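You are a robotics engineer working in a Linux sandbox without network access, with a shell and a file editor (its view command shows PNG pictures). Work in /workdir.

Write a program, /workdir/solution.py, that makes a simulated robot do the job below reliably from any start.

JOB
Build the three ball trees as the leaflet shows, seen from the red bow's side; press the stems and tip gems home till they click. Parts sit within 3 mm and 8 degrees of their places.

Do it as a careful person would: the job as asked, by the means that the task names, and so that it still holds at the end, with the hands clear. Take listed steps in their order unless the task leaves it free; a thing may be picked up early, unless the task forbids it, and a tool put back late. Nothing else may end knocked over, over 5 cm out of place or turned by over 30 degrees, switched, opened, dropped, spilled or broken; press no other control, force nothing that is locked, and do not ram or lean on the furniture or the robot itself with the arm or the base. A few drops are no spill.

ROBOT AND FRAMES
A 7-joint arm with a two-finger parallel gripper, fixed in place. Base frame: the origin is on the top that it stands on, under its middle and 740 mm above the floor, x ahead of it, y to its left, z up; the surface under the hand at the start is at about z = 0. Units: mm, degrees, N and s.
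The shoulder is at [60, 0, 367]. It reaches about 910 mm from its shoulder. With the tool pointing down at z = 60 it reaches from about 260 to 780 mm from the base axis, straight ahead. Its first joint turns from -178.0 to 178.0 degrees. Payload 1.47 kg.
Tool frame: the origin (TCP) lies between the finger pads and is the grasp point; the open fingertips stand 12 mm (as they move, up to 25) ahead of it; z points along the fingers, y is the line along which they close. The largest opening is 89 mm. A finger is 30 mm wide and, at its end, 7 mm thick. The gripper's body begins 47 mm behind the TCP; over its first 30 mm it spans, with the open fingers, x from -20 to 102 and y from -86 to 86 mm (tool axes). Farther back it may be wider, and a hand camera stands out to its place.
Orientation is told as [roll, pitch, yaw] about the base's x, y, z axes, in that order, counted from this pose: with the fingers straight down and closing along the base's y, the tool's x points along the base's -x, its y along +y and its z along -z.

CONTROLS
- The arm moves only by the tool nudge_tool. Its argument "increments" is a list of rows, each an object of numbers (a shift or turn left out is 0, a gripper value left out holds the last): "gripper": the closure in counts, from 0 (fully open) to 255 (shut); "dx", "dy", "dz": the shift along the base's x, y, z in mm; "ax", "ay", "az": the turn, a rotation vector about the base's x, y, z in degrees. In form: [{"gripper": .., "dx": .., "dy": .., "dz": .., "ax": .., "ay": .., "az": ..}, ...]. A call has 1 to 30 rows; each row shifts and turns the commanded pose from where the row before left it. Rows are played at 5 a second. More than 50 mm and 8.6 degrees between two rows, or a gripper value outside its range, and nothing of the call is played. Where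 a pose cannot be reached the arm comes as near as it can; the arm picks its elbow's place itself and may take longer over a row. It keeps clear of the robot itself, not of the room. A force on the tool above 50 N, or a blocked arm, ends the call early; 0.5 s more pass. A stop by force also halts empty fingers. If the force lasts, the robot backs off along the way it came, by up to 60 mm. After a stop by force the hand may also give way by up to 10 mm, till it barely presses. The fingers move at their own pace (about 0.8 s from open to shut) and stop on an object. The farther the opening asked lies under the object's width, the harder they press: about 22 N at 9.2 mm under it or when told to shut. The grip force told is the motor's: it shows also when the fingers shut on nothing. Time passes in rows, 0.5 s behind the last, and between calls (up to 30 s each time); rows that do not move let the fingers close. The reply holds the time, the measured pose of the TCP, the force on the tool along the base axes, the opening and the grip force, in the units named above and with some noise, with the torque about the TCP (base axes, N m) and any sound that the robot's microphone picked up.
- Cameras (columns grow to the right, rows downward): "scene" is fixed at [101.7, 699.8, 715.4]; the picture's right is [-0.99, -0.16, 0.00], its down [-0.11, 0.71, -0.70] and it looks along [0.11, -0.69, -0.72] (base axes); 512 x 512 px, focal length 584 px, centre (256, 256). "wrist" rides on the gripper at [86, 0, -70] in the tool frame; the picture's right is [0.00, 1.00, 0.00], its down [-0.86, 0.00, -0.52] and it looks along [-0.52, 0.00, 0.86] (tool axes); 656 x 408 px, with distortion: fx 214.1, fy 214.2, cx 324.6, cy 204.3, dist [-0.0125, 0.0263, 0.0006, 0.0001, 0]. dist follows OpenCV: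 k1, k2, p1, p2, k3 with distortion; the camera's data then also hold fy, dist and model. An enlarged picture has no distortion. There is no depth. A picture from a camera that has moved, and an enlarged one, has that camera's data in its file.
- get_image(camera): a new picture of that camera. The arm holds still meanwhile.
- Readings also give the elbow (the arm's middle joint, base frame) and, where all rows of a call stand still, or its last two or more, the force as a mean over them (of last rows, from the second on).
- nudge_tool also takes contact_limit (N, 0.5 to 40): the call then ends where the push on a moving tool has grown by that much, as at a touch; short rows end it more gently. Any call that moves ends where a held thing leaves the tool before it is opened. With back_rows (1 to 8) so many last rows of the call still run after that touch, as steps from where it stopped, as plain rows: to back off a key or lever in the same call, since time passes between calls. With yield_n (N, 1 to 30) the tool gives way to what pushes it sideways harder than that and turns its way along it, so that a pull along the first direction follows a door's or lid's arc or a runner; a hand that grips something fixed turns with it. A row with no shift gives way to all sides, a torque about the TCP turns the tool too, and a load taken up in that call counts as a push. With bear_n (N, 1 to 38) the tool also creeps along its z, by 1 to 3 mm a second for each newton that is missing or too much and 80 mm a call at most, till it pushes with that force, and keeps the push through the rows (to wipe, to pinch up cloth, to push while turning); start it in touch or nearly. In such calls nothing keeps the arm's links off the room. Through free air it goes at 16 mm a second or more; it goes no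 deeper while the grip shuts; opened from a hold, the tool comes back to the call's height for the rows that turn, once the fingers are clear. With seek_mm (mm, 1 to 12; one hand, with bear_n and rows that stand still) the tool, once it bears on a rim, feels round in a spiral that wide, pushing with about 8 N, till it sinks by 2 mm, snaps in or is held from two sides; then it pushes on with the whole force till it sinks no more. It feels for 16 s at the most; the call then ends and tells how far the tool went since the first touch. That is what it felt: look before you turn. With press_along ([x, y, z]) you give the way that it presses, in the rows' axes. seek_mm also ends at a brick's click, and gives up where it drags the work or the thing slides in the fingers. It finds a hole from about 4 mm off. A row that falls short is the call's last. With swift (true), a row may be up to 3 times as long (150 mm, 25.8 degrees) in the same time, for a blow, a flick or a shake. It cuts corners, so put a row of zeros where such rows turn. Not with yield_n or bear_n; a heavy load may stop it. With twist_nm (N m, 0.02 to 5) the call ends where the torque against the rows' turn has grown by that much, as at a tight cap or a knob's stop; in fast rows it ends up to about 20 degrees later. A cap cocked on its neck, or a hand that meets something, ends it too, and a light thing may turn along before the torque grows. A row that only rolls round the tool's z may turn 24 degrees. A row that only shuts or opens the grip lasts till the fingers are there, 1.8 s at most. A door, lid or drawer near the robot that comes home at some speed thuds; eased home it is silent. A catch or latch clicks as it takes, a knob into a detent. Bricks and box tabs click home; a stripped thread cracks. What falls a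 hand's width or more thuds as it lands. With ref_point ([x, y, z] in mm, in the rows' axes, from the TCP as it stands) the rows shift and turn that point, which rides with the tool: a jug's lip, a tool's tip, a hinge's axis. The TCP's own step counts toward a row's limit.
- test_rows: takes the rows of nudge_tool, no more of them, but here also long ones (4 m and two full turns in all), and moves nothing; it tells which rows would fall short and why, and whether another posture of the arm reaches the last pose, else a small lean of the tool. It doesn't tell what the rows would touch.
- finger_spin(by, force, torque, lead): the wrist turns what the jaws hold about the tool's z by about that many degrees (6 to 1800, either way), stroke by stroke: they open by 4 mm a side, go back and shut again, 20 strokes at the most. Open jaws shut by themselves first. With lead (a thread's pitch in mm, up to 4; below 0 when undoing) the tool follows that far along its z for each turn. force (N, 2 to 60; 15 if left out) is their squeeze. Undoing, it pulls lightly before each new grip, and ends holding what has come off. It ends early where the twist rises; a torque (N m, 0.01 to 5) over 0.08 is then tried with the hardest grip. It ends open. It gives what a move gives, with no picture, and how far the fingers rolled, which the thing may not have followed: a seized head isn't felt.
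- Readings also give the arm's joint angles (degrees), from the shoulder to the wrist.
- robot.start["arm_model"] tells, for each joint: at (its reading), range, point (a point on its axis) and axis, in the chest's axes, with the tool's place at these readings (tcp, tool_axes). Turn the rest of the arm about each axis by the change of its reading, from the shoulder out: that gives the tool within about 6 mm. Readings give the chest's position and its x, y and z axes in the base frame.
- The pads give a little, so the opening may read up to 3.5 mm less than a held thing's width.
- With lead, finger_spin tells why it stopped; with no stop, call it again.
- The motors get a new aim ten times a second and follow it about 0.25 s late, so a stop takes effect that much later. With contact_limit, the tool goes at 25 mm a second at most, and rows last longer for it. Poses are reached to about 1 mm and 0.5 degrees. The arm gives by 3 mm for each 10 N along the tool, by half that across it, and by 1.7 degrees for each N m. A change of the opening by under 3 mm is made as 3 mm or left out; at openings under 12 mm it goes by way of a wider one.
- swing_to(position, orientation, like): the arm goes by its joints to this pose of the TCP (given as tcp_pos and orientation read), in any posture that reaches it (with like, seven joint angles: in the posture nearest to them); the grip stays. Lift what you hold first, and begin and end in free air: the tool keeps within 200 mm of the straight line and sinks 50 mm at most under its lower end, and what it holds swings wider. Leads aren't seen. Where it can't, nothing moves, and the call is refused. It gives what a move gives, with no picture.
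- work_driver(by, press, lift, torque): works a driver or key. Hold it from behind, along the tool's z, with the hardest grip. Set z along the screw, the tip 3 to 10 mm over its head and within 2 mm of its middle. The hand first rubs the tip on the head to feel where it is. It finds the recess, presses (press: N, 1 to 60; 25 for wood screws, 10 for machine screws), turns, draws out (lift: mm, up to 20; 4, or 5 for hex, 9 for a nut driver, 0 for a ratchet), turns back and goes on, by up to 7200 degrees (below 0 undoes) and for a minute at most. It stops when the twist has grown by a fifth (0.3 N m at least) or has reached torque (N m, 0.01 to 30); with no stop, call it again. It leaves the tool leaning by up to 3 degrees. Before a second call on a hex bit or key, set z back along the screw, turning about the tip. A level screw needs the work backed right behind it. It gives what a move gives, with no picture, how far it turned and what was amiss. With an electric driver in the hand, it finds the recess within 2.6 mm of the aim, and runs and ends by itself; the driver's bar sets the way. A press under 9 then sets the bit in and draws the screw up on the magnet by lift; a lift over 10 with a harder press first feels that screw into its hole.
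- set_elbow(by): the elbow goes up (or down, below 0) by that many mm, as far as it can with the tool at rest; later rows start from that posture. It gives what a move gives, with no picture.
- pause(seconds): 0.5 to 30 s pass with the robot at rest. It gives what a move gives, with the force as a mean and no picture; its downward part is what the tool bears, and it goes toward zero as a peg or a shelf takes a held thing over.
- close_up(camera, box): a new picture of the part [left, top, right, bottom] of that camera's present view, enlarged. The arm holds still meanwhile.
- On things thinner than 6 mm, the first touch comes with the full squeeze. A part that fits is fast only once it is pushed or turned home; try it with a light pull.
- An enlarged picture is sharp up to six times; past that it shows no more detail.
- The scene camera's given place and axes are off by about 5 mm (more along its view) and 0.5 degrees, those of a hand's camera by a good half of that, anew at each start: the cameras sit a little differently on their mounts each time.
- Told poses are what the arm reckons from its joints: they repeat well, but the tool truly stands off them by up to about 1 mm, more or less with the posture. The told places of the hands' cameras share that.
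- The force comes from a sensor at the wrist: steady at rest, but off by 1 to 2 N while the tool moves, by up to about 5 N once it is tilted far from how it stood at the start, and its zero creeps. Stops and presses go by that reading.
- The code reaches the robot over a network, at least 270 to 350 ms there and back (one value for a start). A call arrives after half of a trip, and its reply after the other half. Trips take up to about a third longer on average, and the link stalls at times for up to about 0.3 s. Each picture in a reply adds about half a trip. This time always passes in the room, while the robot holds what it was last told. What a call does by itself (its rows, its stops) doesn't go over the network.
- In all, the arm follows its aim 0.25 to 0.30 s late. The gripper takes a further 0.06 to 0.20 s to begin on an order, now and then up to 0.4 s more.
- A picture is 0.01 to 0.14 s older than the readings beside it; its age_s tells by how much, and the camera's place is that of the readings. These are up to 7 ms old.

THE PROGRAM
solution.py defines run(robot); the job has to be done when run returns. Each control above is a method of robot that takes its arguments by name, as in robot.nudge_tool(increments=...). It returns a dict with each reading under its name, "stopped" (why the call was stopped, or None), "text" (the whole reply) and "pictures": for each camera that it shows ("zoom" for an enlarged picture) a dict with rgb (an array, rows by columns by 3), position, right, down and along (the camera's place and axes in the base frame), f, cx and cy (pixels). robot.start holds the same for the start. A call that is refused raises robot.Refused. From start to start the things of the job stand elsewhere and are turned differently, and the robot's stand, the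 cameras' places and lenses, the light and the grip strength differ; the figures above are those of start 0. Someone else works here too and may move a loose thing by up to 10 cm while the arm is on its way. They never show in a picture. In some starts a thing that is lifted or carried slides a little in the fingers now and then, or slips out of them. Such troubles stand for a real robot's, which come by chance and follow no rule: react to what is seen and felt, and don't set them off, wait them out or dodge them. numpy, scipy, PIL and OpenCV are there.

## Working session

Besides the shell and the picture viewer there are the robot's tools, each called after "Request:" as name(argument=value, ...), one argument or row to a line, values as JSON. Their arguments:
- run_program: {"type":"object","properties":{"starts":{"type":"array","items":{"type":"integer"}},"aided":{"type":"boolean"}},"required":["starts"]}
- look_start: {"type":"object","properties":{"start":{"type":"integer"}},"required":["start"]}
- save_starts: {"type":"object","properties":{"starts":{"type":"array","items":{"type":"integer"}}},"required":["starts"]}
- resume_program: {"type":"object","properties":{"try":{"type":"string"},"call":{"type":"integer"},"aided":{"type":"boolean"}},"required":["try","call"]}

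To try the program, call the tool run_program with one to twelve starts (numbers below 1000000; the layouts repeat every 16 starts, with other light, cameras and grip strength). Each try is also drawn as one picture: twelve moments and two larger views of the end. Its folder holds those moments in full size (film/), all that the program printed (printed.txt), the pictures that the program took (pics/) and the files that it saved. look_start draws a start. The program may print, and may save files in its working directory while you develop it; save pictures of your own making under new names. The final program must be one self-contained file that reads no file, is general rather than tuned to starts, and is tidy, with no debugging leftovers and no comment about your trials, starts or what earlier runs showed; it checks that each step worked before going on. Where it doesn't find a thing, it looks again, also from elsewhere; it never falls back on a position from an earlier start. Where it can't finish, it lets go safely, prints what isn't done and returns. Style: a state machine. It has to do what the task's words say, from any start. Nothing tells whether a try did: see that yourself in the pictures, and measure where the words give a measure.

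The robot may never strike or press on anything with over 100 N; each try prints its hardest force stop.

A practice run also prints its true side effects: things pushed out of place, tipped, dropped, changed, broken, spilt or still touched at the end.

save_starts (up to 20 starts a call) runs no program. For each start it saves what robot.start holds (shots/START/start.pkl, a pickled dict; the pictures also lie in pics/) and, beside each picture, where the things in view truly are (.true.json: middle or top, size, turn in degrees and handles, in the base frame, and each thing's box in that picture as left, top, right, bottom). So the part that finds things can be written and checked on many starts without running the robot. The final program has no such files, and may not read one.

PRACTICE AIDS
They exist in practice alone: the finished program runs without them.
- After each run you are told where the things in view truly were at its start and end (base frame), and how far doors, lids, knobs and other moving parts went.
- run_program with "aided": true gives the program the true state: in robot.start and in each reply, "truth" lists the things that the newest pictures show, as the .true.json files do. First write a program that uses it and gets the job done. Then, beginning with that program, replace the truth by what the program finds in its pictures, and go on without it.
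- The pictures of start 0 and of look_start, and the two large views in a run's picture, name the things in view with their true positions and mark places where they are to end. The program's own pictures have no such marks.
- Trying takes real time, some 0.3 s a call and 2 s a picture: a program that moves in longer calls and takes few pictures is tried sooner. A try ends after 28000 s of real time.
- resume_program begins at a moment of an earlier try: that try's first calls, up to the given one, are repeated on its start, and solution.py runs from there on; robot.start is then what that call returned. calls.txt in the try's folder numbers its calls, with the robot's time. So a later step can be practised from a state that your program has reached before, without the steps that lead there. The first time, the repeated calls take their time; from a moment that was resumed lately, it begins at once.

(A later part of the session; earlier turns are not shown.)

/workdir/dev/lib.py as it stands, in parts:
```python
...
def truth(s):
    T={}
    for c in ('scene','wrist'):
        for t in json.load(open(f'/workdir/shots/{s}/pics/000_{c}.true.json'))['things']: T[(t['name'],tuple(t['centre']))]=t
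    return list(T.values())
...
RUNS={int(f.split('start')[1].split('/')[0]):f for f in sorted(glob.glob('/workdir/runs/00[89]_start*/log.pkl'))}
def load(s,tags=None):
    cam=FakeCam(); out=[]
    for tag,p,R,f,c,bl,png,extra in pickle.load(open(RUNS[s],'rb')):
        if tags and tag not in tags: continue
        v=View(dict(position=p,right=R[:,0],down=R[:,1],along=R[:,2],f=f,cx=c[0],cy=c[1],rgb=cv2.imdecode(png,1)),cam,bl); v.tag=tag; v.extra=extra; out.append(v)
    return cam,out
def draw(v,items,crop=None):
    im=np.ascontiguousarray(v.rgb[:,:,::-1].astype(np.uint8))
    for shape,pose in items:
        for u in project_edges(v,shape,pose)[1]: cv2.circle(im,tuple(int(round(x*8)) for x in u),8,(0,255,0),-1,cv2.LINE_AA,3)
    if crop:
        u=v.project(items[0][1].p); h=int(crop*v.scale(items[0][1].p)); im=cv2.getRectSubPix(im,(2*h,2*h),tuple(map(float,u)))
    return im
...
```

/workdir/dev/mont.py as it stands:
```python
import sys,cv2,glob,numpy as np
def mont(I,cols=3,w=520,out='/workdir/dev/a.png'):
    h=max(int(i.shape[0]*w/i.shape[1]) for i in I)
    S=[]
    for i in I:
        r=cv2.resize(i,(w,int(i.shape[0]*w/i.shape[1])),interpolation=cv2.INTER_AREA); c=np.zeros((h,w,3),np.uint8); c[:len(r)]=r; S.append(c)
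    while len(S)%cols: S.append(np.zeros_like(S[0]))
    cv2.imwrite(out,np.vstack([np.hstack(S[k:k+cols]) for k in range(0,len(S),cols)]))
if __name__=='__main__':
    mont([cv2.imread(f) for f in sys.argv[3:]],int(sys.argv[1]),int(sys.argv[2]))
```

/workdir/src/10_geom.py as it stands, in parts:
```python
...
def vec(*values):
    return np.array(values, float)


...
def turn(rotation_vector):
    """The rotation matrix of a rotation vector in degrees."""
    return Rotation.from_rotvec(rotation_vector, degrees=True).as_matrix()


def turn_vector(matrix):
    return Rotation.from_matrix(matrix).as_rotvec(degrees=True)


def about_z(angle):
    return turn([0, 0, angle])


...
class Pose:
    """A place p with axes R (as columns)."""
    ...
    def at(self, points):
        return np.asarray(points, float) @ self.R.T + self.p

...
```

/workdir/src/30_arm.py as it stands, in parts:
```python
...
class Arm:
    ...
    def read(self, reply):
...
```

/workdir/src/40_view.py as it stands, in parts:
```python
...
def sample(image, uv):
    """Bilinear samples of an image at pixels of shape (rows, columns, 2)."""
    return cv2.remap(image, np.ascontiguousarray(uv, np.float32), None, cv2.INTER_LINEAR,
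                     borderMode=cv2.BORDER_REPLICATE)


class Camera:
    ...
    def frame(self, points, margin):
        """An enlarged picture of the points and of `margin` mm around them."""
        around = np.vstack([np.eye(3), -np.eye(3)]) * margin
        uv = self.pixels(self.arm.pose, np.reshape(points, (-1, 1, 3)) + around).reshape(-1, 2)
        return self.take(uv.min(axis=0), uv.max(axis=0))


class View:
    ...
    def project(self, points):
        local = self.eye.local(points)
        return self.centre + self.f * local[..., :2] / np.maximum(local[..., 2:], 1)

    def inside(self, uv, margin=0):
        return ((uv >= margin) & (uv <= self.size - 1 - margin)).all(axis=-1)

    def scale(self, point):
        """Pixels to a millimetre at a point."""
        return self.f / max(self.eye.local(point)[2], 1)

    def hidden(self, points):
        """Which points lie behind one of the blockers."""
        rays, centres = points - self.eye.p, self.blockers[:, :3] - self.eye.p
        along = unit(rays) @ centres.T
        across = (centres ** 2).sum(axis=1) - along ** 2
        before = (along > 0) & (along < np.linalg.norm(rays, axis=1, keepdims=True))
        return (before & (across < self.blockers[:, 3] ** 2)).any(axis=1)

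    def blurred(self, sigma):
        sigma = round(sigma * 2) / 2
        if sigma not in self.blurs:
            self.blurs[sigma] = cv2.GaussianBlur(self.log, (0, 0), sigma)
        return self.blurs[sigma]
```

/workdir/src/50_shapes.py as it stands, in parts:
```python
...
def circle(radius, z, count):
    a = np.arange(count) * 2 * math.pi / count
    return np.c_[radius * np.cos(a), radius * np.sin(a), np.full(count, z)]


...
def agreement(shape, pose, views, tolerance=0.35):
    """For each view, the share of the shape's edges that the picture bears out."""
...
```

```bash
cd /workdir; cat src/50_shapes.py dev/lib.py dev/collect.py dev/exp_base.py
```

```text
# --------------------------------------------------------------------------
# Shapes, as the edges that a camera sees of them
# --------------------------------------------------------------------------

class Edges:
    """Short edge pieces, each with the normals of the two faces that meet in it.

    A sharp piece shows when either face is turned to the eye, a smooth one
    only on the outline.
    """

    def __init__(self, rows):
        rows = np.array(rows, float)
        self.point, self.tangent = rows[:, :3], rows[:, 3:6]
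        self.faces, self.sharp = rows[:, 6:12].reshape(-1, 2, 3), rows[:, 12] > 0

    def showing(self, eye):
        """For eyes (..., 3) in the shape's frame: the pieces seen, and those on the outline."""
        facing = np.einsum('...ni,nfi->...nf', eye[..., None, :] - self.point, self.faces) > 0
        outline = facing[..., 0] != facing[..., 1]
        return outline | (self.sharp & facing[..., 0]), outline

    def seen(self, eye):
        shown, _ = self.showing(eye)
        return self.point[shown], self.tangent[shown]


class BallEdges(Edges):
    """The rims of a drilled ball, and the outline of its sphere."""

    def __init__(self, rows, radius, half_height):
        super().__init__(rows)
        self.radius, self.half_height = radius, half_height

    def outline(self, eye):
        away = np.linalg.norm(eye)
        around = turn_onto(UP, eye / away)
        ring = circle(1.0, 0.0, 90) @ around.T
        points = (eye * (self.radius / away) ** 2
                  + ring * self.radius * math.sqrt(1 - (self.radius / away) ** 2))
        return points, np.cross(eye / away, ring) * self.radius * 2 * math.pi / 90

    def seen(self, eye):
        points, tangents = self.outline(eye)
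        round_part = np.abs(points[:, 2]) < self.half_height
        rims = super().seen(eye)
        return np.vstack([points[round_part], rims[0]]), np.vstack([tangents[round_part], rims[1]])


def circle(radius, z, count):
    a = np.arange(count) * 2 * math.pi / count
    return np.c_[radius * np.cos(a), radius * np.sin(a), np.full(count, z)]


def line(a, b, face, other, sharp=True, spacing=1.6):
    """Rows for Edges along a straight edge."""
    a, b = np.array(a, float), np.array(b, float)
    count = max(1, round(np.linalg.norm(b - a) / spacing))
    return [[*(a + (b - a) * (k + 0.5) / count), *((b - a) / count), *face, *other, sharp]
            for k in range(count)]


def rim(radius, z, face, count=32):
    """Rows for the mouth of a hole in a flat face."""
    ring = circle(radius, z, count)
    return [[*p, *(np.cross(UP, p) * 2 * math.pi / count), *face, *face, True] for p in ring]


def lathe(profile, sharp_rings=(), facets=0, spacing=1.6):
    """Rows for a turned body from its (radius, z) profile, bottom to top."""
    count = facets or 48
    rings = [circle(r, z, count) for r, z in profile]
    bands = [unit(np.cross(np.roll(a, -1, 0) - a, b - a)) for a, b in zip(rings, rings[1:])]
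    faces = [np.tile(-UP, (count, 1))] + bands + [np.tile(UP, (count, 1))]
    rows = []
    for k, ring in enumerate(rings):
        for i in range(count):
            rows += line(ring[i - 1], ring[i], faces[k][i - 1], faces[k + 1][i - 1],
                         bool(facets) or k in sharp_rings)
            if k and np.linalg.norm(ring[i] - rings[k - 1][i]) > 2.5:
                rows += line(rings[k - 1][i], ring[i], faces[k][i - 1], faces[k][i],
                             bool(facets), spacing)
    return rows


def box_edges(low, high, spacing=4.0, top_only=False):
    """Rows for the top and upright edges of a box."""
    corners = [(low[0], low[1]), (high[0], low[1]), (high[0], high[1]), (low[0], high[1])]
    sides = [(0, -1, 0), (1, 0, 0), (0, 1, 0), (-1, 0, 0)]
    rows = []
    for i, (a, b) in enumerate(zip(corners, corners[1:] + corners[:1])):
        rows += line((*a, high[2]), (*b, high[2]), UP, sides[i], True, spacing)
        if not top_only:
            rows += line((*a, low[2]), (*a, high[2]), sides[i - 1], sides[i], False, spacing)
    return rows


def ring_edges(radius, height, bore, bevel):
    h = height / 2
    profile = [(radius - bevel, -h), (radius, bevel - h), (radius, h - bevel), (radius - bevel, h)]
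    return Edges(lathe(profile, (1, 2)) + rim(bore, h - bevel, UP) + rim(bore, bevel - h, -UP))


def ball_edges(radius, height, bore, bevel):
    h = height / 2
    return BallEdges(rim(bore, h - bevel, UP) + rim(bore, bevel - h, -UP), radius, h)


def gem_edges(foot=8.0, low=-9.0, high=0.0, girdle=12.5, table=4.0, socket=4.2):
    profile = [(foot, -13), (girdle, low), (girdle, high), (table, 13)]
    return Edges(lathe(profile, facets=10) + rim(socket, -13, -UP, 16))


def stem_edges(length, bevel=1.0, tip=10.0, tip_radius=4.0, tip_bevel=1.2, shoulder=1.0):
    h = length / 2
    shaft = [(6 - bevel, -h), (6, bevel - h), (6, h - tip - shoulder), (6 - shoulder, h - tip)]
    peg = [(tip_radius, h - tip), (tip_radius, h - tip_bevel), (tip_radius - tip_bevel, h)]
    return Edges(lathe(shaft, spacing=3) + lathe(peg, (2,))[48:])


def plinth_edges(half_length=125.0, half_width=40.0, wall=6.0, floor=42.0, hole=6.25, pitch=80.0):
    outer, inner = vec(half_length, half_width), vec(half_length, half_width) - wall
    rows = box_edges((*-outer, 0), (*outer, 45), top_only=True)
    for x in (-pitch, 0, pitch):
        holes = np.array(rim(hole, floor, UP))
        holes[:, 0] += x
        rows += holes.tolist()
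    return Edges(rows)


# --------------------------------------------------------------------------
# Fitting a shape to pictures
# --------------------------------------------------------------------------

def project_edges(view, shape, pose):
    """The shape's visible pieces: points, pixels, pixel normals and lengths in mm."""
    points, tangents = shape.seen(pose.local(view.eye.p))
    points, tangents = pose.at(points), tangents @ pose.R.T
    uv = view.project(points)
    along = view.project(points + tangents / 2) - view.project(points - tangents / 2)
    keep = view.inside(uv, 4) & ~view.hidden(points)
    lengths = np.linalg.norm(along, axis=1) / view.scale(pose.p)
    return points[keep], uv[keep], unit(along[keep])[:, ::-1] * (1, -1), lengths[keep]


def match_edges(view, shape, pose, reach):
    """Looks `reach` mm to both sides of each piece for an edge in the picture.

    Gives the points, their pixel normals, where along these the edge lies,
    how clear it is (0 to 1), and the pieces' lengths.
    """
    points, uv, normals, lengths = project_edges(view, shape, pose)
    if not len(points):
        return points, normals, lengths, lengths, lengths
    span = max(1.5, reach * view.scale(pose.p))
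    sigma = np.clip(span / 6, 1, 3)
    offsets = np.arange(-span - sigma, span + sigma + 0.01, sigma / 2)
    across = uv[:, None] + normals[:, None] * offsets[:, None]
    sideways = normals[:, None, ::-1] * (2 * sigma, -2 * sigma)
    image = view.blurred(sigma)
    profile = sum(sample(image, across + k * sideways) for k in (-1, 0, 1)) / 3
    slope = np.linalg.norm(profile[:, 2:] - profile[:, :-2], axis=2)
    before, here, after = slope[:, :-2], slope[:, 1:-1], slope[:, 2:]
    offsets = offsets[2:-2]
    peaks = (here >= before) & (here > after)
    worth = peaks * np.sqrt(here) * np.exp(-(offsets / span) ** 2)
    best = worth.argmax(axis=1)
    before, here, after, worth = (a[np.arange(len(best)), best] for a in (before, here, after, worth))
    fine = np.clip((before - after) / np.minimum(before - 2 * here + after, -1e-9), -1, 1)
    clear = (worth > 0) * here ** 2 / (here ** 2 + 0.04 ** 2)
    return points, normals, (uv * normals).sum(axis=1) + offsets[best] + fine * sigma / 4, \
        clear, lengths


def misses(view, points, normals, found):
    """How many mm the points lie off the edges found for them."""
    depth = view.eye.local(points)[:, 2]
    return ((view.project(points) * normals).sum(axis=1) - found) * depth / view.f


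def agreement(shape, pose, views, tolerance=0.35):
    """For each view, the share of the shape's edges that the picture bears out."""
    shares = []
    for view in views:
        points, normals, found, clear, lengths = match_edges(view, shape, pose, 2 * tolerance)
        slack = max(tolerance, 0.7 / view.scale(pose.p))
        near = np.exp(-(misses(view, points, normals, found) / slack) ** 2 / 2)
        shares.append((near * clear * lengths).sum() / max(lengths.sum(), 15))
    return np.array(shares)


def fit(shape, pose, views, reaches=(3, 2, 1.2, 0.7, 0.5), spread=(30,) * 6, axes=None):
    """Moves the pose until the shape's edges lie on those in the pictures.

    `spread` tells how far the first guess may be off: three shifts in mm and
    three turns in degrees, along the given axes or else those of the base.
    """
    axes = np.eye(3) if axes is None else axes
    guess, stiffness = pose, np.diag(1 / np.array(spread, float) ** 2)
    for reach in reaches:
        matches = [(view, *match_edges(view, shape, pose, reach)) for view in views]
        matches = [(view, pose.local(points), *rest) for view, points, *rest in matches]
        for _ in range(3):
            drift = np.r_[(pose.p - guess.p) @ axes, turn_vector(pose.R @ guess.R.T) @ axes]
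            H, g = stiffness.copy(), stiffness @ drift
            for view, local, normals, found, clear, lengths in matches:
                points = pose.at(local)
                miss = misses(view, points, normals, found)
                ray = view.eye.local(points)
                slant = (normals * ray[:, :2]).sum(axis=1) / ray[:, 2]
                push = np.c_[normals, -slant] @ view.eye.R.T
                J = np.c_[push @ axes, np.radians(np.cross(points - pose.p, push)) @ axes]
                weight = clear * lengths / (1 + (3 * miss / reach) ** 2) ** 1.5 / (0.2 + reach / 2)
                H += J.T @ (J * weight[:, None])
                g += J.T @ (weight * miss)
            step = -np.linalg.solve(H, g)
            pose = Pose(pose.p + axes @ step[:3], turn(axes @ step[3:]) @ pose.R)
    return pose


def calibrate(camera, shape, pose, views):
    """Corrects the camera's place from several views of one thing on the table."""
    spread = vec(4, 4, 4, 0.5, 0.5, 0.5, 30, 30, 0.4, 0.1, 0.1, 10)
    guess, x = pose, np.zeros(12)

    def apply(x):
        camera.correction = Pose(x[:3], turn(x[3:6]))
        return Pose(guess.p + x[6:9], turn(x[9:]) @ guess.R)

    matched = [fit(shape, pose, [view], (9, 6, 4, 3, 2, 1.2, 0.7), (9, 9, 4, 0.3, 0.3, 3))
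               for view in views]
    for reach in (0.7, 2, 1, 0.6):
        matches = [match_edges(view, shape, at, reach) for view, at in zip(views, matched)]
        matches = [(at.local(m[0]), *m[1:]) for m, at in zip(matches, matched)]

        def residuals(x):
            at = apply(x)
            return np.concatenate([0.5 * x / spread] + [
                misses(view, at.at(local), normals, found) * clear
                for view, (local, normals, found, clear, _) in zip(views, matches)])

        x = least_squares(residuals, x, loss='soft_l1', f_scale=0.2, x_scale=spread).x
        matched = [apply(x)] * len(views)
    return matched[0]


import glob,pickle,json,time
exec(''.join(open(f).read() for f in sorted(glob.glob('/workdir/src/*.py'))))
np.set_printoptions(precision=2,suppress=True,linewidth=170)
def start(s): return pickle.load(open(f'/workdir/shots/{s}/start.pkl','rb'))
def truth(s):
    T={}
    for c in ('scene','wrist'):
        for t in json.load(open(f'/workdir/shots/{s}/pics/000_{c}.true.json'))['things']: T[(t['name'],tuple(t['centre']))]=t
    return list(T.values())
class FakeCam:
    def __init__(s): s.correction=Pose([0,0,0])
RUNS={int(f.split('start')[1].split('/')[0]):f for f in sorted(glob.glob('/workdir/runs/00[89]_start*/log.pkl'))}
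def load(s,tags=None):
    cam=FakeCam(); out=[]
    for tag,p,R,f,c,bl,png,extra in pickle.load(open(RUNS[s],'rb')):
        if tags and tag not in tags: continue
        v=View(dict(position=p,right=R[:,0],down=R[:,1],along=R[:,2],f=f,cx=c[0],cy=c[1],rgb=cv2.imdecode(png,1)),cam,bl); v.tag=tag; v.extra=extra; out.append(v)
    return cam,out
def draw(v,items,crop=None):
    im=np.ascontiguousarray(v.rgb[:,:,::-1].astype(np.uint8))
    for shape,pose in items:
        for u in project_edges(v,shape,pose)[1]: cv2.circle(im,tuple(int(round(x*8)) for x in u),8,(0,255,0),-1,cv2.LINE_AA,3)
    if crop:
        u=v.project(items[0][1].p); h=int(crop*v.scale(items[0][1].p)); im=cv2.getRectSubPix(im,(2*h,2*h),tuple(map(float,u)))
    return im
from mont import mont
import pickle,time
def sweep(arm,camera):
    views=[]
    first=heading(arm.pose.p-arm.chain.shoulder)
    facings=np.arange(-100,101,20.)
    if first>0: facings=facings[::-1]
    for f in facings:
        pose=Pose(arm.chain.shoulder*(1,1,0)+about_z(f)@vec(340,0,400),tool_axes(f+90,15))
        _,q=arm.chain.postures([pose]); q=q[arm.chain.awkwardness(q).argmin()]
        ok=arm.travel(q,[])
        if not ok or np.abs(arm.q-q).max()>8: print('sweep',f,ok,q.round(),arm.q)
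        views.append(camera.take(vec(200,14),vec(545,229)))
    return views
def run(robot):
    arm=Arm(robot); camera=Camera(arm); t0=time.time()
    arm.glide(Pose(np.r_[arm.pose.p[:2]-unit(arm.pose.p[:2])*max(0,np.linalg.norm(arm.pose.p[:2])-420),380],arm.pose.R))
    log=[]
    def keep(tag,v,extra=None): log.append((tag,v.told.p,v.told.R,v.f,v.centre,v.blockers,cv2.imencode('.png',v.rgb.astype(np.uint8))[1],extra))
    for v in sweep(arm,camera): keep('survey',v)
    print('survey',time.time()-t0)
    T={}
    for t in robot.start['truth']: T[t['name'],tuple(t['centre'])]=t
    for t in robot.get_image(camera='wrist')['truth']: T[t['name'],tuple(t['centre'])]=t
    pl=[t for t in T.values() if 'plinth' in t['name']][0]
    sb=[t for t in T.values() if 'tall' in t['name']][0]
    bench=Pose(np.r_[sb['centre'][:2],0],about_z(sb['yaw']+90))
    blocks=[box_in(bench,(200,-900,0),(600,50,285)),box_in(bench,(235,-900,380),(600,900,900))] 
    blocks=[box_in(bench,(225,-900,0),(600,-20,275)),box_in(bench,(235,-900,380),(600,900,900))] 
    def look(P,dirs,tag,rad,extra,pts=None,bear=None):
        for az,zen,lean in dirs:
            poses=[]
            for b in (range(0,360,30) if bear is None else [bear+az]):
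              for da in (0,30,-30,60,-60):
               for dz in (0,-12):
                R=tool_axes(b,lean); d=about_z(az+da)@vec(np.sin(np.radians(zen+dz)),0,np.cos(np.radians(zen+dz)))
                eye=P+d*(228+(R@camera.mount.p)[2]-P[2])/d[2]
                x=Pose(eye-R@camera.mount.p,R); uv=camera.pixels(x,P)
                if 60<uv[1]<205 and abs(uv[0]-325)<170: poses.append((abs(da)/30-dz/12,x))
            if not poses: print('no pose',tag); continue
            i,q=arm.chain.postures([x for _,x in poses]); cost=arm.effort(q)+np.array([c for c,_ in poses])[i]
            for k in np.argsort(cost):
                if arm.free(q[k:k+1],arm.hand(),blocks,15) and arm.travel(q[k],blocks): break
            else: print('no way',tag); continue
            if np.abs(arm.q-q[k]).max()>10: print('posture',q[k].round(),arm.q)
            keep(tag,camera.frame(P if pts is None else pts,rad),extra)
    P=np.array(pl['centre']); F=Pose(P*(1,1,0),about_z(pl['yaw']))
    az=heading(P-arm.chain.shoulder)
    for b,lean in ((0,0),(-70,20),(-140,0),(70,20),(140,0),(180,-10)):
        look(P,[(az+b,abs(31-lean-8),lean)],'plinth',8,pl,F.at([[x,y,45] for x in(-125,125) for y in(-40,40)]),0)
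    print('plinth',time.time()-t0)
    for t in sorted(T.values(),key=lambda t:heading(np.array(t['centre'])-(60,0,0))):
        if any(k in t['name'] for k in('sleeve','ball','bead','gem')) and 'board' not in t['name'] or t['name']=='tall stem':
            P=np.array(t['centre']); az=heading(P-arm.chain.shoulder)
            if 'stem' in t['name']: look(P,[(az-70,35,0),(az+70,35,0)],'stems',15,t,bench.at([[x,0,z] for x in(-105,105) for z in(20,130)]+[[0,0,160]]))
            else: look(P,[(az-80,27,10),(az+80,27,10)],'part',t['size'][0]/2+14,t)
    print('parts',time.time()-t0,arm.robot.pause(seconds=0.5)['clock'])
    pickle.dump(log,open('log.pkl','wb'))
import pickle,time
class A:
    def __init__(s,robot):
        s.r=robot; s.upd(robot.start); s.log=[]; s.t0=time.time()
        s.c=Chain(pickle.loads(START)) if 'arm_model' not in robot.start else Chain(robot.start)
        w=robot.start['pictures'].get('wrist')
        s.mount=Pose([86,0,-71],np.array([[0,1,0],[-.856,0,-.517],[-.517,0,.856]]).T)
    def upd(s,r,tag=None):
        s.last=r; s.pose=Pose(r['tcp_pos'],Rotation.from_euler('xyz',r['orientation'],degrees=True).as_matrix()@TOOL_DOWN); s.q=np.array(r['joint angles'])
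        if tag: print(tag,round(time.time()-s.t0),{k:v for k,v in r.items() if k not in('text','truth','pictures','chest position','chest axes','elbow','arm_model',"joints allow a turn about the tool's z of")})
        return r
    def move(s,P,step=45,tag=None,**kw):
        d=P.p-s.pose.p; w=turn_vector(P.R@s.pose.R.T)
        n=int(min(30,max(1,np.ceil(np.linalg.norm(d)/step),np.ceil(np.linalg.norm(w)/8))))
        row=dict(zip(('dx','dy','dz','ax','ay','az'),map(float,np.r_[d,w]/n)))
        return s.upd(s.r.nudge_tool(increments=[row]*n,**kw),tag)
    def swing(s,P,tag=None):
        i,q=s.c.postures([P]); q=q[np.argmin(s.c.awkwardness(q))]
        if tag: print('   like',q.round(1))
        return s.upd(s.r.swing_to(position=P.p.tolist(),orientation=Rotation.from_matrix(P.R@TOOL_DOWN).as_euler('xyz',degrees=True).tolist(),like=q.tolist()),tag)
    def grip(s,w,tag=None):
        return s.upd(s.r.nudge_tool(increments=[{'gripper':round(255*(1-w/88.8))}]),tag)
    def zoom(s,cam,P,half,tag=''):
        if cam=='scene': c=s.r.start['pictures']['scene']; C=Pose(c['position'],np.array([c['right'],c['down'],c['along']]).T); W,H=512,512
        else: c=dict(f=214.1,cx=324.6,cy=204.3); C=s.pose@s.mount; W,H=656,408
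        v=C.local(P); u=c['f']*v[:2]/v[2]+[c['cx'],c['cy']]; h=c['f']*half/v[2]
        box=[max(0,u[0]-h*W/H),max(0,u[1]-h),min(W,u[0]+h*W/H),min(H,u[1]+h)]
        r=s.r.close_up(camera=cam,box=[int(round(b)) for b in box]); z=r['pictures']['zoom']
        s.log.append(dict(z,tag=tag,p=s.pose.p,R=s.pose.R,opening=s.last['opening'],truth=r.get('truth')))
        return z
    def tr(s,name):
        for t in s.last['truth']:
            if name in t['name']: print('    T',t['name'],t['centre'],t['yaw'],t['tilt'])
    def dump(s): pickle.dump(s.log,open('log.pkl','wb'))
```

View /workdir/start0/pics/000_scene.png

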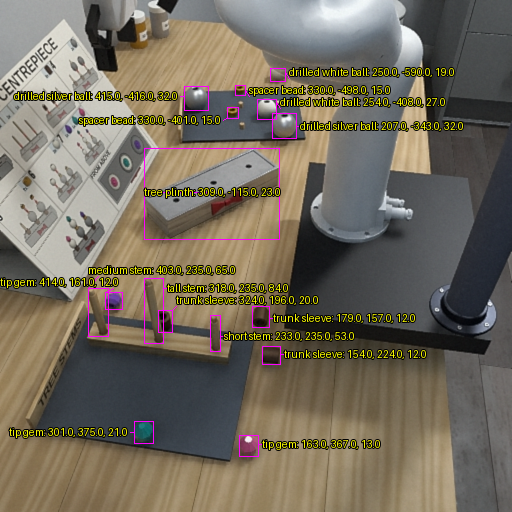

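```bash
cd /workdir; cat dev/tab.py dev/mont.py dev/t.py; python3 - <<'E'
import sys; sys.path.insert(0,'dev')
from lib import *
for t in truth(0): print({k:v for k,v in t.items() if k!='box'})
E
```

```text
import json,pickle,numpy as np,cv2
for s in range(16):
    d=pickle.load(open(f'shots/{s}/start.pkl','rb'))
    T={}
    for c in ('scene','wrist'):
        for t in json.load(open(f'shots/{s}/pics/000_{c}.true.json'))['things']:
            T[(t['name'],tuple(t['centre']))]=t
    print('==',s,d['tcp_pos'],d['joint angles'],d['pictures']['scene']['position'],len(T))
    for k in sorted(T):
        t=T[k]; print('  ',t['name'][:20].ljust(20),[int(x) for x in t['centre']],[int(x) for x in t['size']],int(t['yaw']),t['tilt'])
import sys,cv2,glob,numpy as np
def mont(I,cols=3,w=520,out='/workdir/dev/a.png'):
    h=max(int(i.shape[0]*w/i.shape[1]) for i in I)
    S=[]
    for i in I:
        r=cv2.resize(i,(w,int(i.shape[0]*w/i.shape[1])),interpolation=cv2.INTER_AREA); c=np.zeros((h,w,3),np.uint8); c[:len(r)]=r; S.append(c)
    while len(S)%cols: S.append(np.zeros_like(S[0]))
    cv2.imwrite(out,np.vstack([np.hstack(S[k:k+cols]) for k in range(0,len(S),cols)]))
if __name__=='__main__':
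    mont([cv2.imread(f) for f in sys.argv[3:]],int(sys.argv[1]),int(sys.argv[2]))
from lib import *
for s in RUNS:
    cam,V=load(s,['plinth']); t=V[0].extra
    P=Pose(np.r_[t['centre'][:2],0],about_z(t['yaw'])); P=P@Pose([0,3,0])
    sh=plinth_edges(); t0=time.time()
    Q=calibrate(cam,sh,P,V)
    print(s,len(V),round(time.time()-t0,1),cam.correction.p,turn_vector(cam.correction.R),P.local(Q.p),turn_vector(Q.R@P.R.T),agreement(sh,Q,V))
    if s==3: mont([draw(v,[(sh,Q)]) for v in V],3,600)
{'name': 'tree plinth', 'centre': [309.0, -115.0, 23.0], 'size': [250.0, 86.0, 45.0], 'yaw': -133.0, 'tilt': 0, 'foot_top_z': [0.0, 45.0]}
{'name': 'trunk sleeve', 'centre': [154.0, 224.0, 12.0], 'size': [24.0, 24.0, 24.0], 'yaw': 91.0, 'tilt': 90, 'foot_top_z': [-5.0, 28.0]}
{'name': 'drilled white ball', 'centre': [254.0, -408.0, 27.0], 'size': [42.0, 42.0, 37.0], 'yaw': 106.0, 'tilt': 0, 'foot_top_z': [8.0, 45.0]}
{'name': 'trunk sleeve', 'centre': [179.0, 157.0, 12.0], 'size': [24.0, 24.0, 24.0], 'yaw': 4.0, 'tilt': 90, 'foot_top_z': [-5.0, 29.0]}
{'name': 'drilled silver ball', 'centre': [207.0, -343.0, 32.0], 'size': [52.0, 52.0, 48.0], 'yaw': 24.0, 'tilt': 0, 'foot_top_z': [8.0, 56.0]}
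{'name': 'spacer bead', 'centre': [330.0, -401.0, 15.0], 'size': [24.0, 24.0, 13.0], 'yaw': -127.0, 'tilt': 0, 'foot_top_z': [8.0, 21.0]}
{'name': 'drilled white ball', 'centre': [250.0, -590.0, 19.0], 'size': [42.0, 42.0, 37.0], 'yaw': -87.0, 'tilt': 180, 'foot_top_z': [0.0, 37.0]}
{'name': 'trunk sleeve', 'centre': [324.0, 196.0, 20.0], 'size': [24.0, 24.0, 24.0], 'yaw': -70.0, 'tilt': 0, 'foot_top_z': [8.0, 32.0]}
{'name': 'drilled silver ball', 'centre': [415.0, -416.0, 32.0], 'size': [52.0, 52.0, 48.0], 'yaw': 139.0, 'tilt': 0, 'foot_top_z': [8.0, 56.0]}
{'name': 'spacer bead', 'centre': [330.0, -498.0, 15.0], 'size': [24.0, 24.0, 13.0], 'yaw': 119.0, 'tilt': 0, 'foot_top_z': [8.0, 21.0]}
{'name': 'short stem', 'centre': [233.0, 235.0, 53.0], 'size': [12.0, 12.0, 90.0], 'yaw': -90.0, 'tilt': 0, 'foot_top_z': [8.0, 98.0]}
{'name': 'tip gem', 'centre': [163.0, 367.0, 13.0], 'size': [25.0, 25.0, 26.0], 'yaw': 130.0, 'tilt': 0, 'foot_top_z': [0.0, 26.0]}
{'name': 'tall stem', 'centre': [318.0, 235.0, 84.0], 'size': [12.0, 12.0, 152.0], 'yaw': -90.0, 'tilt': 0, 'foot_top_z': [8.0, 160.0]}
{'name': 'tip gem', 'centre': [301.0, 375.0, 21.0], 'size': [25.0, 25.0, 26.0], 'yaw': -124.0, 'tilt': 0, 'foot_top_z': [8.0, 34.0]}
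{'name': 'medium stem', 'centre': [403.0, 235.0, 65.0], 'size': [12.0, 12.0, 114.0], 'yaw': -90.0, 'tilt': 0, 'foot_top_z': [8.0, 122.0]}
{'name': 'tip gem', 'centre': [414.0, 161.0, 12.0], 'size': [25.0, 25.0, 26.0], 'yaw': -1.0, 'tilt': 90, 'foot_top_z': [-2.0, 27.0]}
```

```bash
cd /workdir/dev; cat > t.py <<'E'
from lib import *
cam,V=load(3,['plinth'])
print(len(V),[round(v.scale(np.array(v.extra['centre'])),2) for v in V])
mont([np.ascontiguousarray(v.rgb[:,:,::-1].astype(np.uint8)) for v in V[:4]],2,656)
E
python3 t.py
```

```text
6 [np.float64(1.62), np.float64(1.86), np.float64(1.45), np.float64(1.35), np.float64(2.16), np.float64(1.11)]
```

View /workdir/dev/a.png

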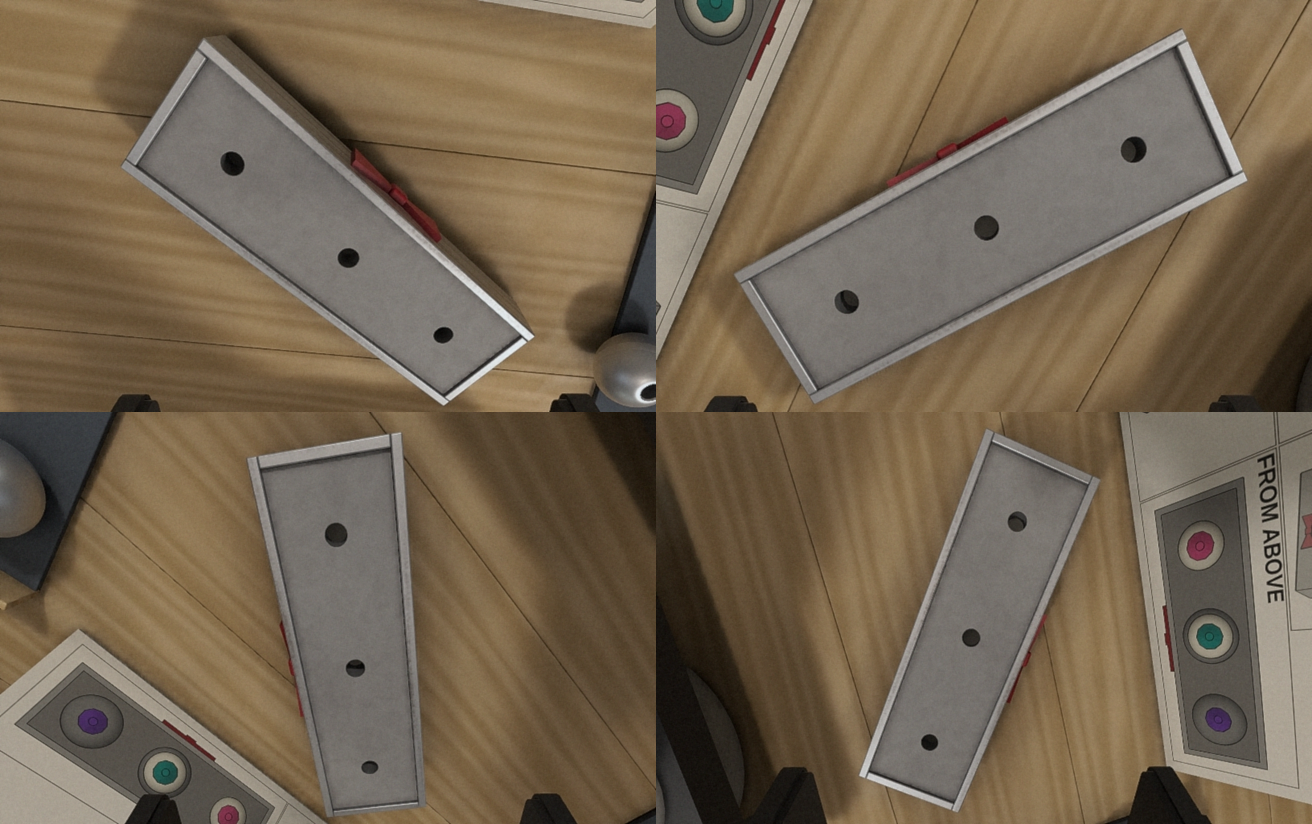

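```bash
cd /workdir/dev; cat > t.py <<'E'
from lib import *
def unwarp(view, frame, half, step):
    xs=np.arange(-half[0],half[0]+step/2,step); ys=np.arange(-half[1],half[1]+step/2,step)
    g=np.stack(np.meshgrid(xs,ys,[0.]),-1)[:,:,0]
    return sample(view.log,view.project(frame.at(g)))
def find_hole(view, frame, reach=12):
    step=0.5
    im=unwarp(view,frame,(reach+10,reach+10),step).mean(2)
    r=np.hypot(*np.mgrid[-10:10.1:step,-10:10.1:step])
    k=(r<5.5)/(r<5.5).sum()-((r>7)&(r<10))/((r>7)&(r<10)).sum()
    sc=-cv2.matchTemplate(im,k.astype(np.float32),cv2.TM_CCORR)
    j,i=np.unravel_index(sc.argmax(),sc.shape)
    c=frame@Pose([i*step-reach,j*step-reach,0])
    # refine: half-level crossing on rays
    for it in range(2):
        a=circle(1,0,48); rs=np.arange(4,9.01,0.1)
        pr=sample(view.rgb,view.project(c.at(a[:,None]*rs[:,None]))).mean(2)
        d=ndimage.gaussian_filter1d(pr,2.5,axis=1,order=1)
        w=np.maximum(d-0.5*d.max(1,keepdims=True),0); rr=(w*rs).sum(1)/np.maximum(w.sum(1),1e-9)
        A=np.c_[a[:,:2],np.ones(48)]; wt=np.ones(48)
        for _ in range(3):
            x=np.linalg.lstsq(A*wt[:,None],rr*wt,rcond=None)[0]; wt=1/np.sqrt(1+((A@x-rr)/0.15)**2)
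        c=c@Pose([x[0],x[1],0])
    return c.p,sc.max(),x[2],np.std(A@x-rr)
R=[]
for s in RUNS:
    cam,V=load(s,['plinth']); t=V[0].extra
    P=Pose(np.r_[t['centre'][:2],42],about_z(t['yaw'])); P=P@Pose([0,3,0])
    obs=[]
    for v in V:
        for k in (-1,0,1):
            p,sc,r,sd=find_hole(v,P@Pose([81*k,0,0]))
            if sc>0.25 and sd<0.4 and v.inside(v.project(p),15) and not v.hidden(p[None]+circle(7,0,8)).any(): obs.append((v,k,v.project(p),r,sd))
    spread=vec(4,4,4,.5,.5,.5,30,30,10,10,10)
    def res(x):
        cam.correction=Pose(x[:3],turn(x[3:6])); Q=P@Pose(x[6:9],about_z(x[9]))
        return np.concatenate([0.3*x/spread]+[(v.project(Q.at([(81+x[10])*k,0,0]))-uv)/v.scale(Q.p) for v,k,uv,_,_ in obs])
    x=least_squares(res,np.zeros(11)).x; e=res(x)[11:]
    print(s,len(obs),x[:3],x[3:6],'|',x[6:9],x[9].round(2),(81+x[10]).round(2),'rms',e.std().round(2),np.abs(e).max().round(2),'r',np.mean([o[3] for o in obs]).round(2),np.mean([o[4] for o in obs]).round(2))
E
python3 t.py
```

```text
0 18 [ 0.26 -1.27  6.38] [ 0.05  0.13 -0.1 ] | [-0.38  0.2   0.18] -0.14 82.04 rms 0.08 0.19 r 6.48 0.06
1 18 [-0.54  1.81 -4.56] [-0.03  0.08  0.36] | [-0.91 -0.37  1.12] 0.2 81.93 rms 0.11 0.24 r 6.23 0.06
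10 18 [-1.15  0.24 -0.83] [ 0.16  0.1  -0.05] | [-0.42  0.27  0.89] 0.37 81.99 rms 0.09 0.22 r 6.32 0.06
11 18 [ 2.28  1.27 -2.06] [ 0.26  0.13 -0.14] | [-0.06  0.57  1.17] -0.44 81.57 rms 0.13 0.31 r 6.12 0.06
13 18 [1.07 1.14 0.44] [ 0.32 -0.2   0.35] | [-0.12  0.92  1.48] 0.43 80.67 rms 0.13 0.27 r 6.16 0.05
14 18 [ 1.87 -2.52 -9.64] [ 0.47 -0.14  0.04] | [1.1  0.44 1.24] -0.39 81.94 rms 0.09 0.24 r 6.03 0.06
15 18 [-0.37  2.15 -0.38] [-0.04 -0.06  0.13] | [0.69 1.45 0.38] -0.36 82.16 rms 0.13 0.32 r 6.17 0.06
2 18 [ 1.39 -0.47  0.65] [0.07 0.1  0.22] | [0.99 0.77 1.12] -0.08 81.95 rms 0.06 0.13 r 6.37 0.06
3 18 [ 0.23  0.88 -1.25] [ 0.17 -0.18  0.13] | [0.6  0.01 1.52] 0.52 81.71 rms 0.11 0.24 r 6.24 0.06
4 18 [-0.29 -0.91  1.18] [ 0.01 -0.08 -0.02] | [-0.51 -0.8   0.76] 0.25 82.03 rms 0.14 0.33 r 6.29 0.05
6 18 [ 3.18  0.42 -4.78] [-0.08  0.29 -0.05] | [ 1.66 -0.42  1.43] -0.28 81.7 rms 0.09 0.24 r 6.18 0.06
7 18 [-0.12  0.68 -0.89] [-0.12  0.09  0.18] | [0.34 1.23 0.85] -0.54 82.08 rms 0.1 0.18 r 6.31 0.06
8 18 [-0.95 -0.18  6.03] [ 0.08  0.1  -0.43] | [0.02 1.22 1.04] 0.46 81.96 rms 0.11 0.31 r 6.48 0.07
```

```bash
cd /workdir
python3 - <<'E'
import re
s=open('src/50_shapes.py').read()
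s=s[:s.index('def calibrate(')]
s+='''def find_hole(view, guess, reach):
    """The pixel of the middle of a plinth hole near the guess, or None."""
    step = 0.5
    away = np.hypot(*np.mgrid[-10:10.1:step, -10:10.1:step])
    inner, outer = away < 5.5, (away > 7) & (away < 10)
    pattern = np.float32(outer / outer.sum() - inner / inner.sum())
    flat = view.flattened(guess, (reach + 10, reach + 10), step).mean(axis=2)
    dark = cv2.matchTemplate(flat, pattern, cv2.TM_CCORR)
    row, column = np.unravel_index(dark.argmax(), dark.shape)
    hole = guess @ Pose([column * step - reach, row * step - reach, 0])
    rays, radii = circle(1, 0, 48), np.arange(4, 9, 0.1)
    for _ in range(2):
        light = sample(view.rgb, view.project(hole.at(rays[:, None] * radii[:, None])))
        rise = ndimage.gaussian_filter1d(light.mean(axis=2), 2.5, axis=1, order=1)
        rise = np.maximum(rise - 0.5 * rise.max(axis=1, keepdims=True), 0) + 1e-9
        found = rise @ radii / rise.sum(axis=1)
        ring = least_squares(lambda x: rays[:, :2] @ x[:2] + x[2] - found, [0, 0, 6.3],
                             loss='cauchy', f_scale=0.15)
        hole = hole @ Pose([*ring.x[:2], 0])
    mouth = hole.at(circle(7, 0, 8))
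    plain = view.inside(view.project(mouth), 2).all() and not view.hidden(mouth).any()
    round_hole = np.percentile(np.abs(ring.fun), 75) < 0.25 and abs(ring.x[2] - 6.3) < 0.6
    return view.project(hole.p) if plain and round_hole and dark.max() > 0.25 else None


def calibrate(camera, plinth, views):
    """Corrects the camera's place from the plinth's holes; gives the plinth or None."""
    seen = [(view, hole, find_hole(view, plinth @ Pose(hole), 14))
            for view in views for hole in HOLES]
    seen = [sight for sight in seen if sight[2] is not None]
    spread = vec(3, 3, 6, 0.4, 0.4, 0.4, 30, 30, 0.6, 10)

    def residuals(x):
        camera.correction = Pose(x[:3], turn(x[3:6]))
        at = plinth @ Pose(x[6:9], about_z(x[9]))
        return np.concatenate([0.2 * x / spread] + [
            (view.project(at.at(hole)) - uv) / view.scale(at.p) for view, hole, uv in seen])

    best = least_squares(residuals, np.zeros(10), loss='soft_l1', f_scale=0.3, x_scale=spread)
    if (np.abs(residuals(best.x)[10:]) < 0.6).sum() < max(18, 1.7 * len(seen)):
        residuals(np.zeros(10))
        return None
    return plinth @ Pose(best.x[6:9], about_z(best.x[9]))


'''
s=s.replace('''class Edges:
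''','''FLOOR = 43.0
HOLES = np.array([(-82.0, 0, 0), (0, 0, 0), (82.0, 0, 0)])


class Edges:
''',1)
open('src/50_shapes.py','w').write(s)
s=open('src/40_view.py').read()
s=s.replace('''    def blurred(self''','''    def flattened(self, frame, half, step):
        """The picture as it lies on the frame's xy plane."""
        x, y = (np.arange(-h, h + step / 2, step) for h in half)
        grid = np.stack(np.meshgrid(x, y, [0.0]), -1)[:, :, 0]
        return sample(self.log, self.project(frame.at(grid)))

    def blurred(self''')
open('src/40_view.py','w').write(s)
E
cat >> dev/lib.py <<'E'
def loadcal(s,tags=None):
    cam,V=load(s); P=[v for v in V if v.tag=='plinth']; t=P[0].extra
    G=Pose(np.r_[t['centre'][:2],FLOOR],about_z(t['yaw']))@Pose([0,3,0])
    Q=calibrate(cam,G,P)
    return cam,Q,[v for v in V if not tags or v.tag in tags]
def bgr(v): return np.ascontiguousarray(v.rgb[:,:,::-1].astype(np.uint8))
def crop(v,p,r,size=None):
    u=v.project(p); h=int(r*v.scale(p)); im=cv2.getRectSubPix(bgr(v),(2*h,2*h),tuple(map(float,u)))
    return im if size is None else cv2.resize(im,(size,size))
E
cd dev; cat > t.py <<'E'
from lib import *
ims=[]
for s in (0,3,8):
    cam,Q,V=loadcal(s,['part'])
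    print(s,cam.correction.p,turn_vector(cam.correction.R),Q.p)
    for v in V:
        t=v.extra
        if s!=0 and not t['tilt']: continue
        im=crop(v,np.array(t['centre']),t['size'][0]/2+8,160); cv2.putText(im,f"{s} {t['tilt']}",(2,12),0,.45,(0,255,255)); ims.append(im)
print(len(ims)); mont(ims[:50],10,150)
E
python3 t.py
```

```text
0 [ 0.28 -1.04  6.44] [ 0.09  0.12 -0.1 ] [ 311.6 -116.9   42.3]
3 [-0.11  0.29 -1.95] [ 0.05 -0.11  0.12] [320.9   33.23  43.34]
8 [-1.   -0.17  5.99] [ 0.08  0.11 -0.42] [257.19 164.46  42.99]
28
```

View /workdir/dev/a.png

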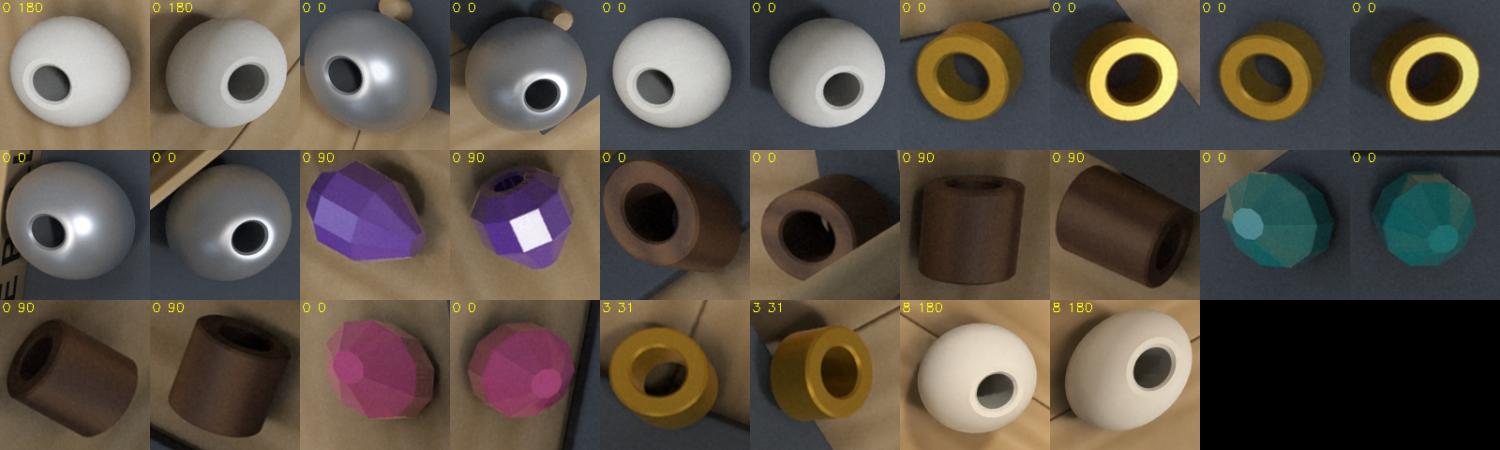

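```bash
cd /workdir/dev; cat > dims.py <<'E'
from lib import *
import sys
inst={}
for s in (0,1,2,3,4,6,7,8,10):
    cam,Q,V=loadcal(s,['part','stems'])
    g={}
    for v in V: g.setdefault((v.extra['name'],tuple(v.extra['centre'])),[]).append(v)
    for (n,c),vs in g.items():
        if len(vs)==2: inst.setdefault(n,[]).append((s,vs[0].extra,vs))
def search(name,make,x0,steps,tilts=(0,180),N=8,pre=None):
    I=[i for i in inst[name] if i[1]['tilt'] in tilts][:N]
    sh=make(*x0); P=[]
    for s,t,vs in I:
        c=[fit(sh,Pose(t['centre'],about_z(a)),vs,spread=(3,3,3,1,1,30)) for a in ((0,9,18,27) if 'gem' in name else (0,))]
        P.append(max(c,key=lambda p:agreement(sh,p,vs).mean()))
    def score(x):
        sh=make(*x); Q=[fit(sh,p,vs,(0.8,0.5),spread=(3,3,3,1,1,30)) for p,(s,t,vs) in zip(P,I)]
        return np.mean([agreement(sh,q,vs,0.25).mean() for q,(s,t,vs) in zip(Q,I)]),Q
    x=np.array(x0,float); best,P=score(x); print(name,'start',best)
    for sc in (2,1,1,0.5):
        for k,st in enumerate(steps):
            if not st: continue
            for sg in (1,-1):
                while True:
                    y=x.copy(); y[k]+=sg*st*sc; b,Q=score(y)
                    if b>best+1e-4: best,P,x=b,Q,y
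                    else: break
    print(name,x,round(best,3)); print(np.array([p.p-i[1]['centre'] for p,i in zip(P,I)]).T)
    sh=make(*x); out=[]
    for p,i in list(zip(P,I))[:2]:
        for v in i[2]: out.append(cv2.resize(draw(v,[(sh,p)],i[1]['size'][0]/2+7),(300,300)))
    return out
if __name__=='__main__':
    o=search('trunk sleeve',ring_edges,(12,24,6.6,.8),(.2,.4,.2,.2))
    o+=search('spacer bead',ring_edges,(12,13,6.6,.8),(.2,.4,.2,.2))
    o+=search('drilled silver ball',ball_edges,(26,48,6.6,.8),(.2,0,.2,.3))
    o+=search('drilled white ball',ball_edges,(21,37,6.6,.8),(.2,0,.2,.3))
    o+=search('tip gem',gem_edges,(8,-9,0,12.5,4),(.4,.5,.5,.2,.3),(0,))
    mont(o,5*1+0,280)
E
time python3 dims.py
```

```text
trunk sleeve start 0.7911510217876294
trunk sleeve [12.  24.2  6.6  0.8] 0.794
[[ 0.78 -1.18 -0.98  0.34  0.36  0.62 -0.04  0.22]
 [ 0.84  0.48 -0.02 -0.82 -0.6  -0.93  0.37  0.1 ]
 [-0.04  0.7   1.3   0.99  1.11  0.94  1.6   1.41]]
spacer bead start 0.7751382825070399
spacer bead [12.  13.   6.7  0.8] 0.784
[[ 1.03  0.68 -0.72 -0.76  0.29 -0.17  0.45 -0.82]
 [-1.05 -0.81  0.72  0.79 -0.7  -0.87  0.89  0.  ]
 [-0.12 -0.71  0.61  0.48  0.21  0.27  1.12  0.39]]
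drilled silver ball start 0.7719089182869656
drilled silver ball [26.   48.    6.6   0.95] 0.773
[[ 0.34  1.05 -0.56 -0.62  1.45  1.14 -0.96 -0.82]
 [ 0.27 -1.05  1.01  0.83  0.22  0.16 -0.15 -0.71]
 [ 0.14  0.24  1.45  1.65  1.81  1.71  1.    1.29]]
drilled white ball start 0.8158067208621536
drilled white ball [21.  37.   6.6  0.8] 0.816
[[ 0.83  0.53 -1.08 -0.69  0.09 -0.02  1.6   1.51]
 [-1.18 -0.74  0.77  0.85 -0.76 -0.8   1.02  0.9 ]
 [ 0.   -0.27  0.91  1.2   0.39  0.46  1.17  1.11]]
tip gem start 0.5207384170174849
tip gem [10.4 -8.   2.  12.6  4. ] 0.69
[[ 0.44  0.05 -1.03 -0.36 -0.83  0.49  0.46  0.2 ]
 [ 0.93  0.9   0.54  0.11  0.51 -0.91 -0.87  0.24]
 [ 0.15 -0.12  1.33  1.46  1.01  1.08  1.27  1.54]]
real	0m16.720s
user	0m14.148s
sys	0m2.510s
```

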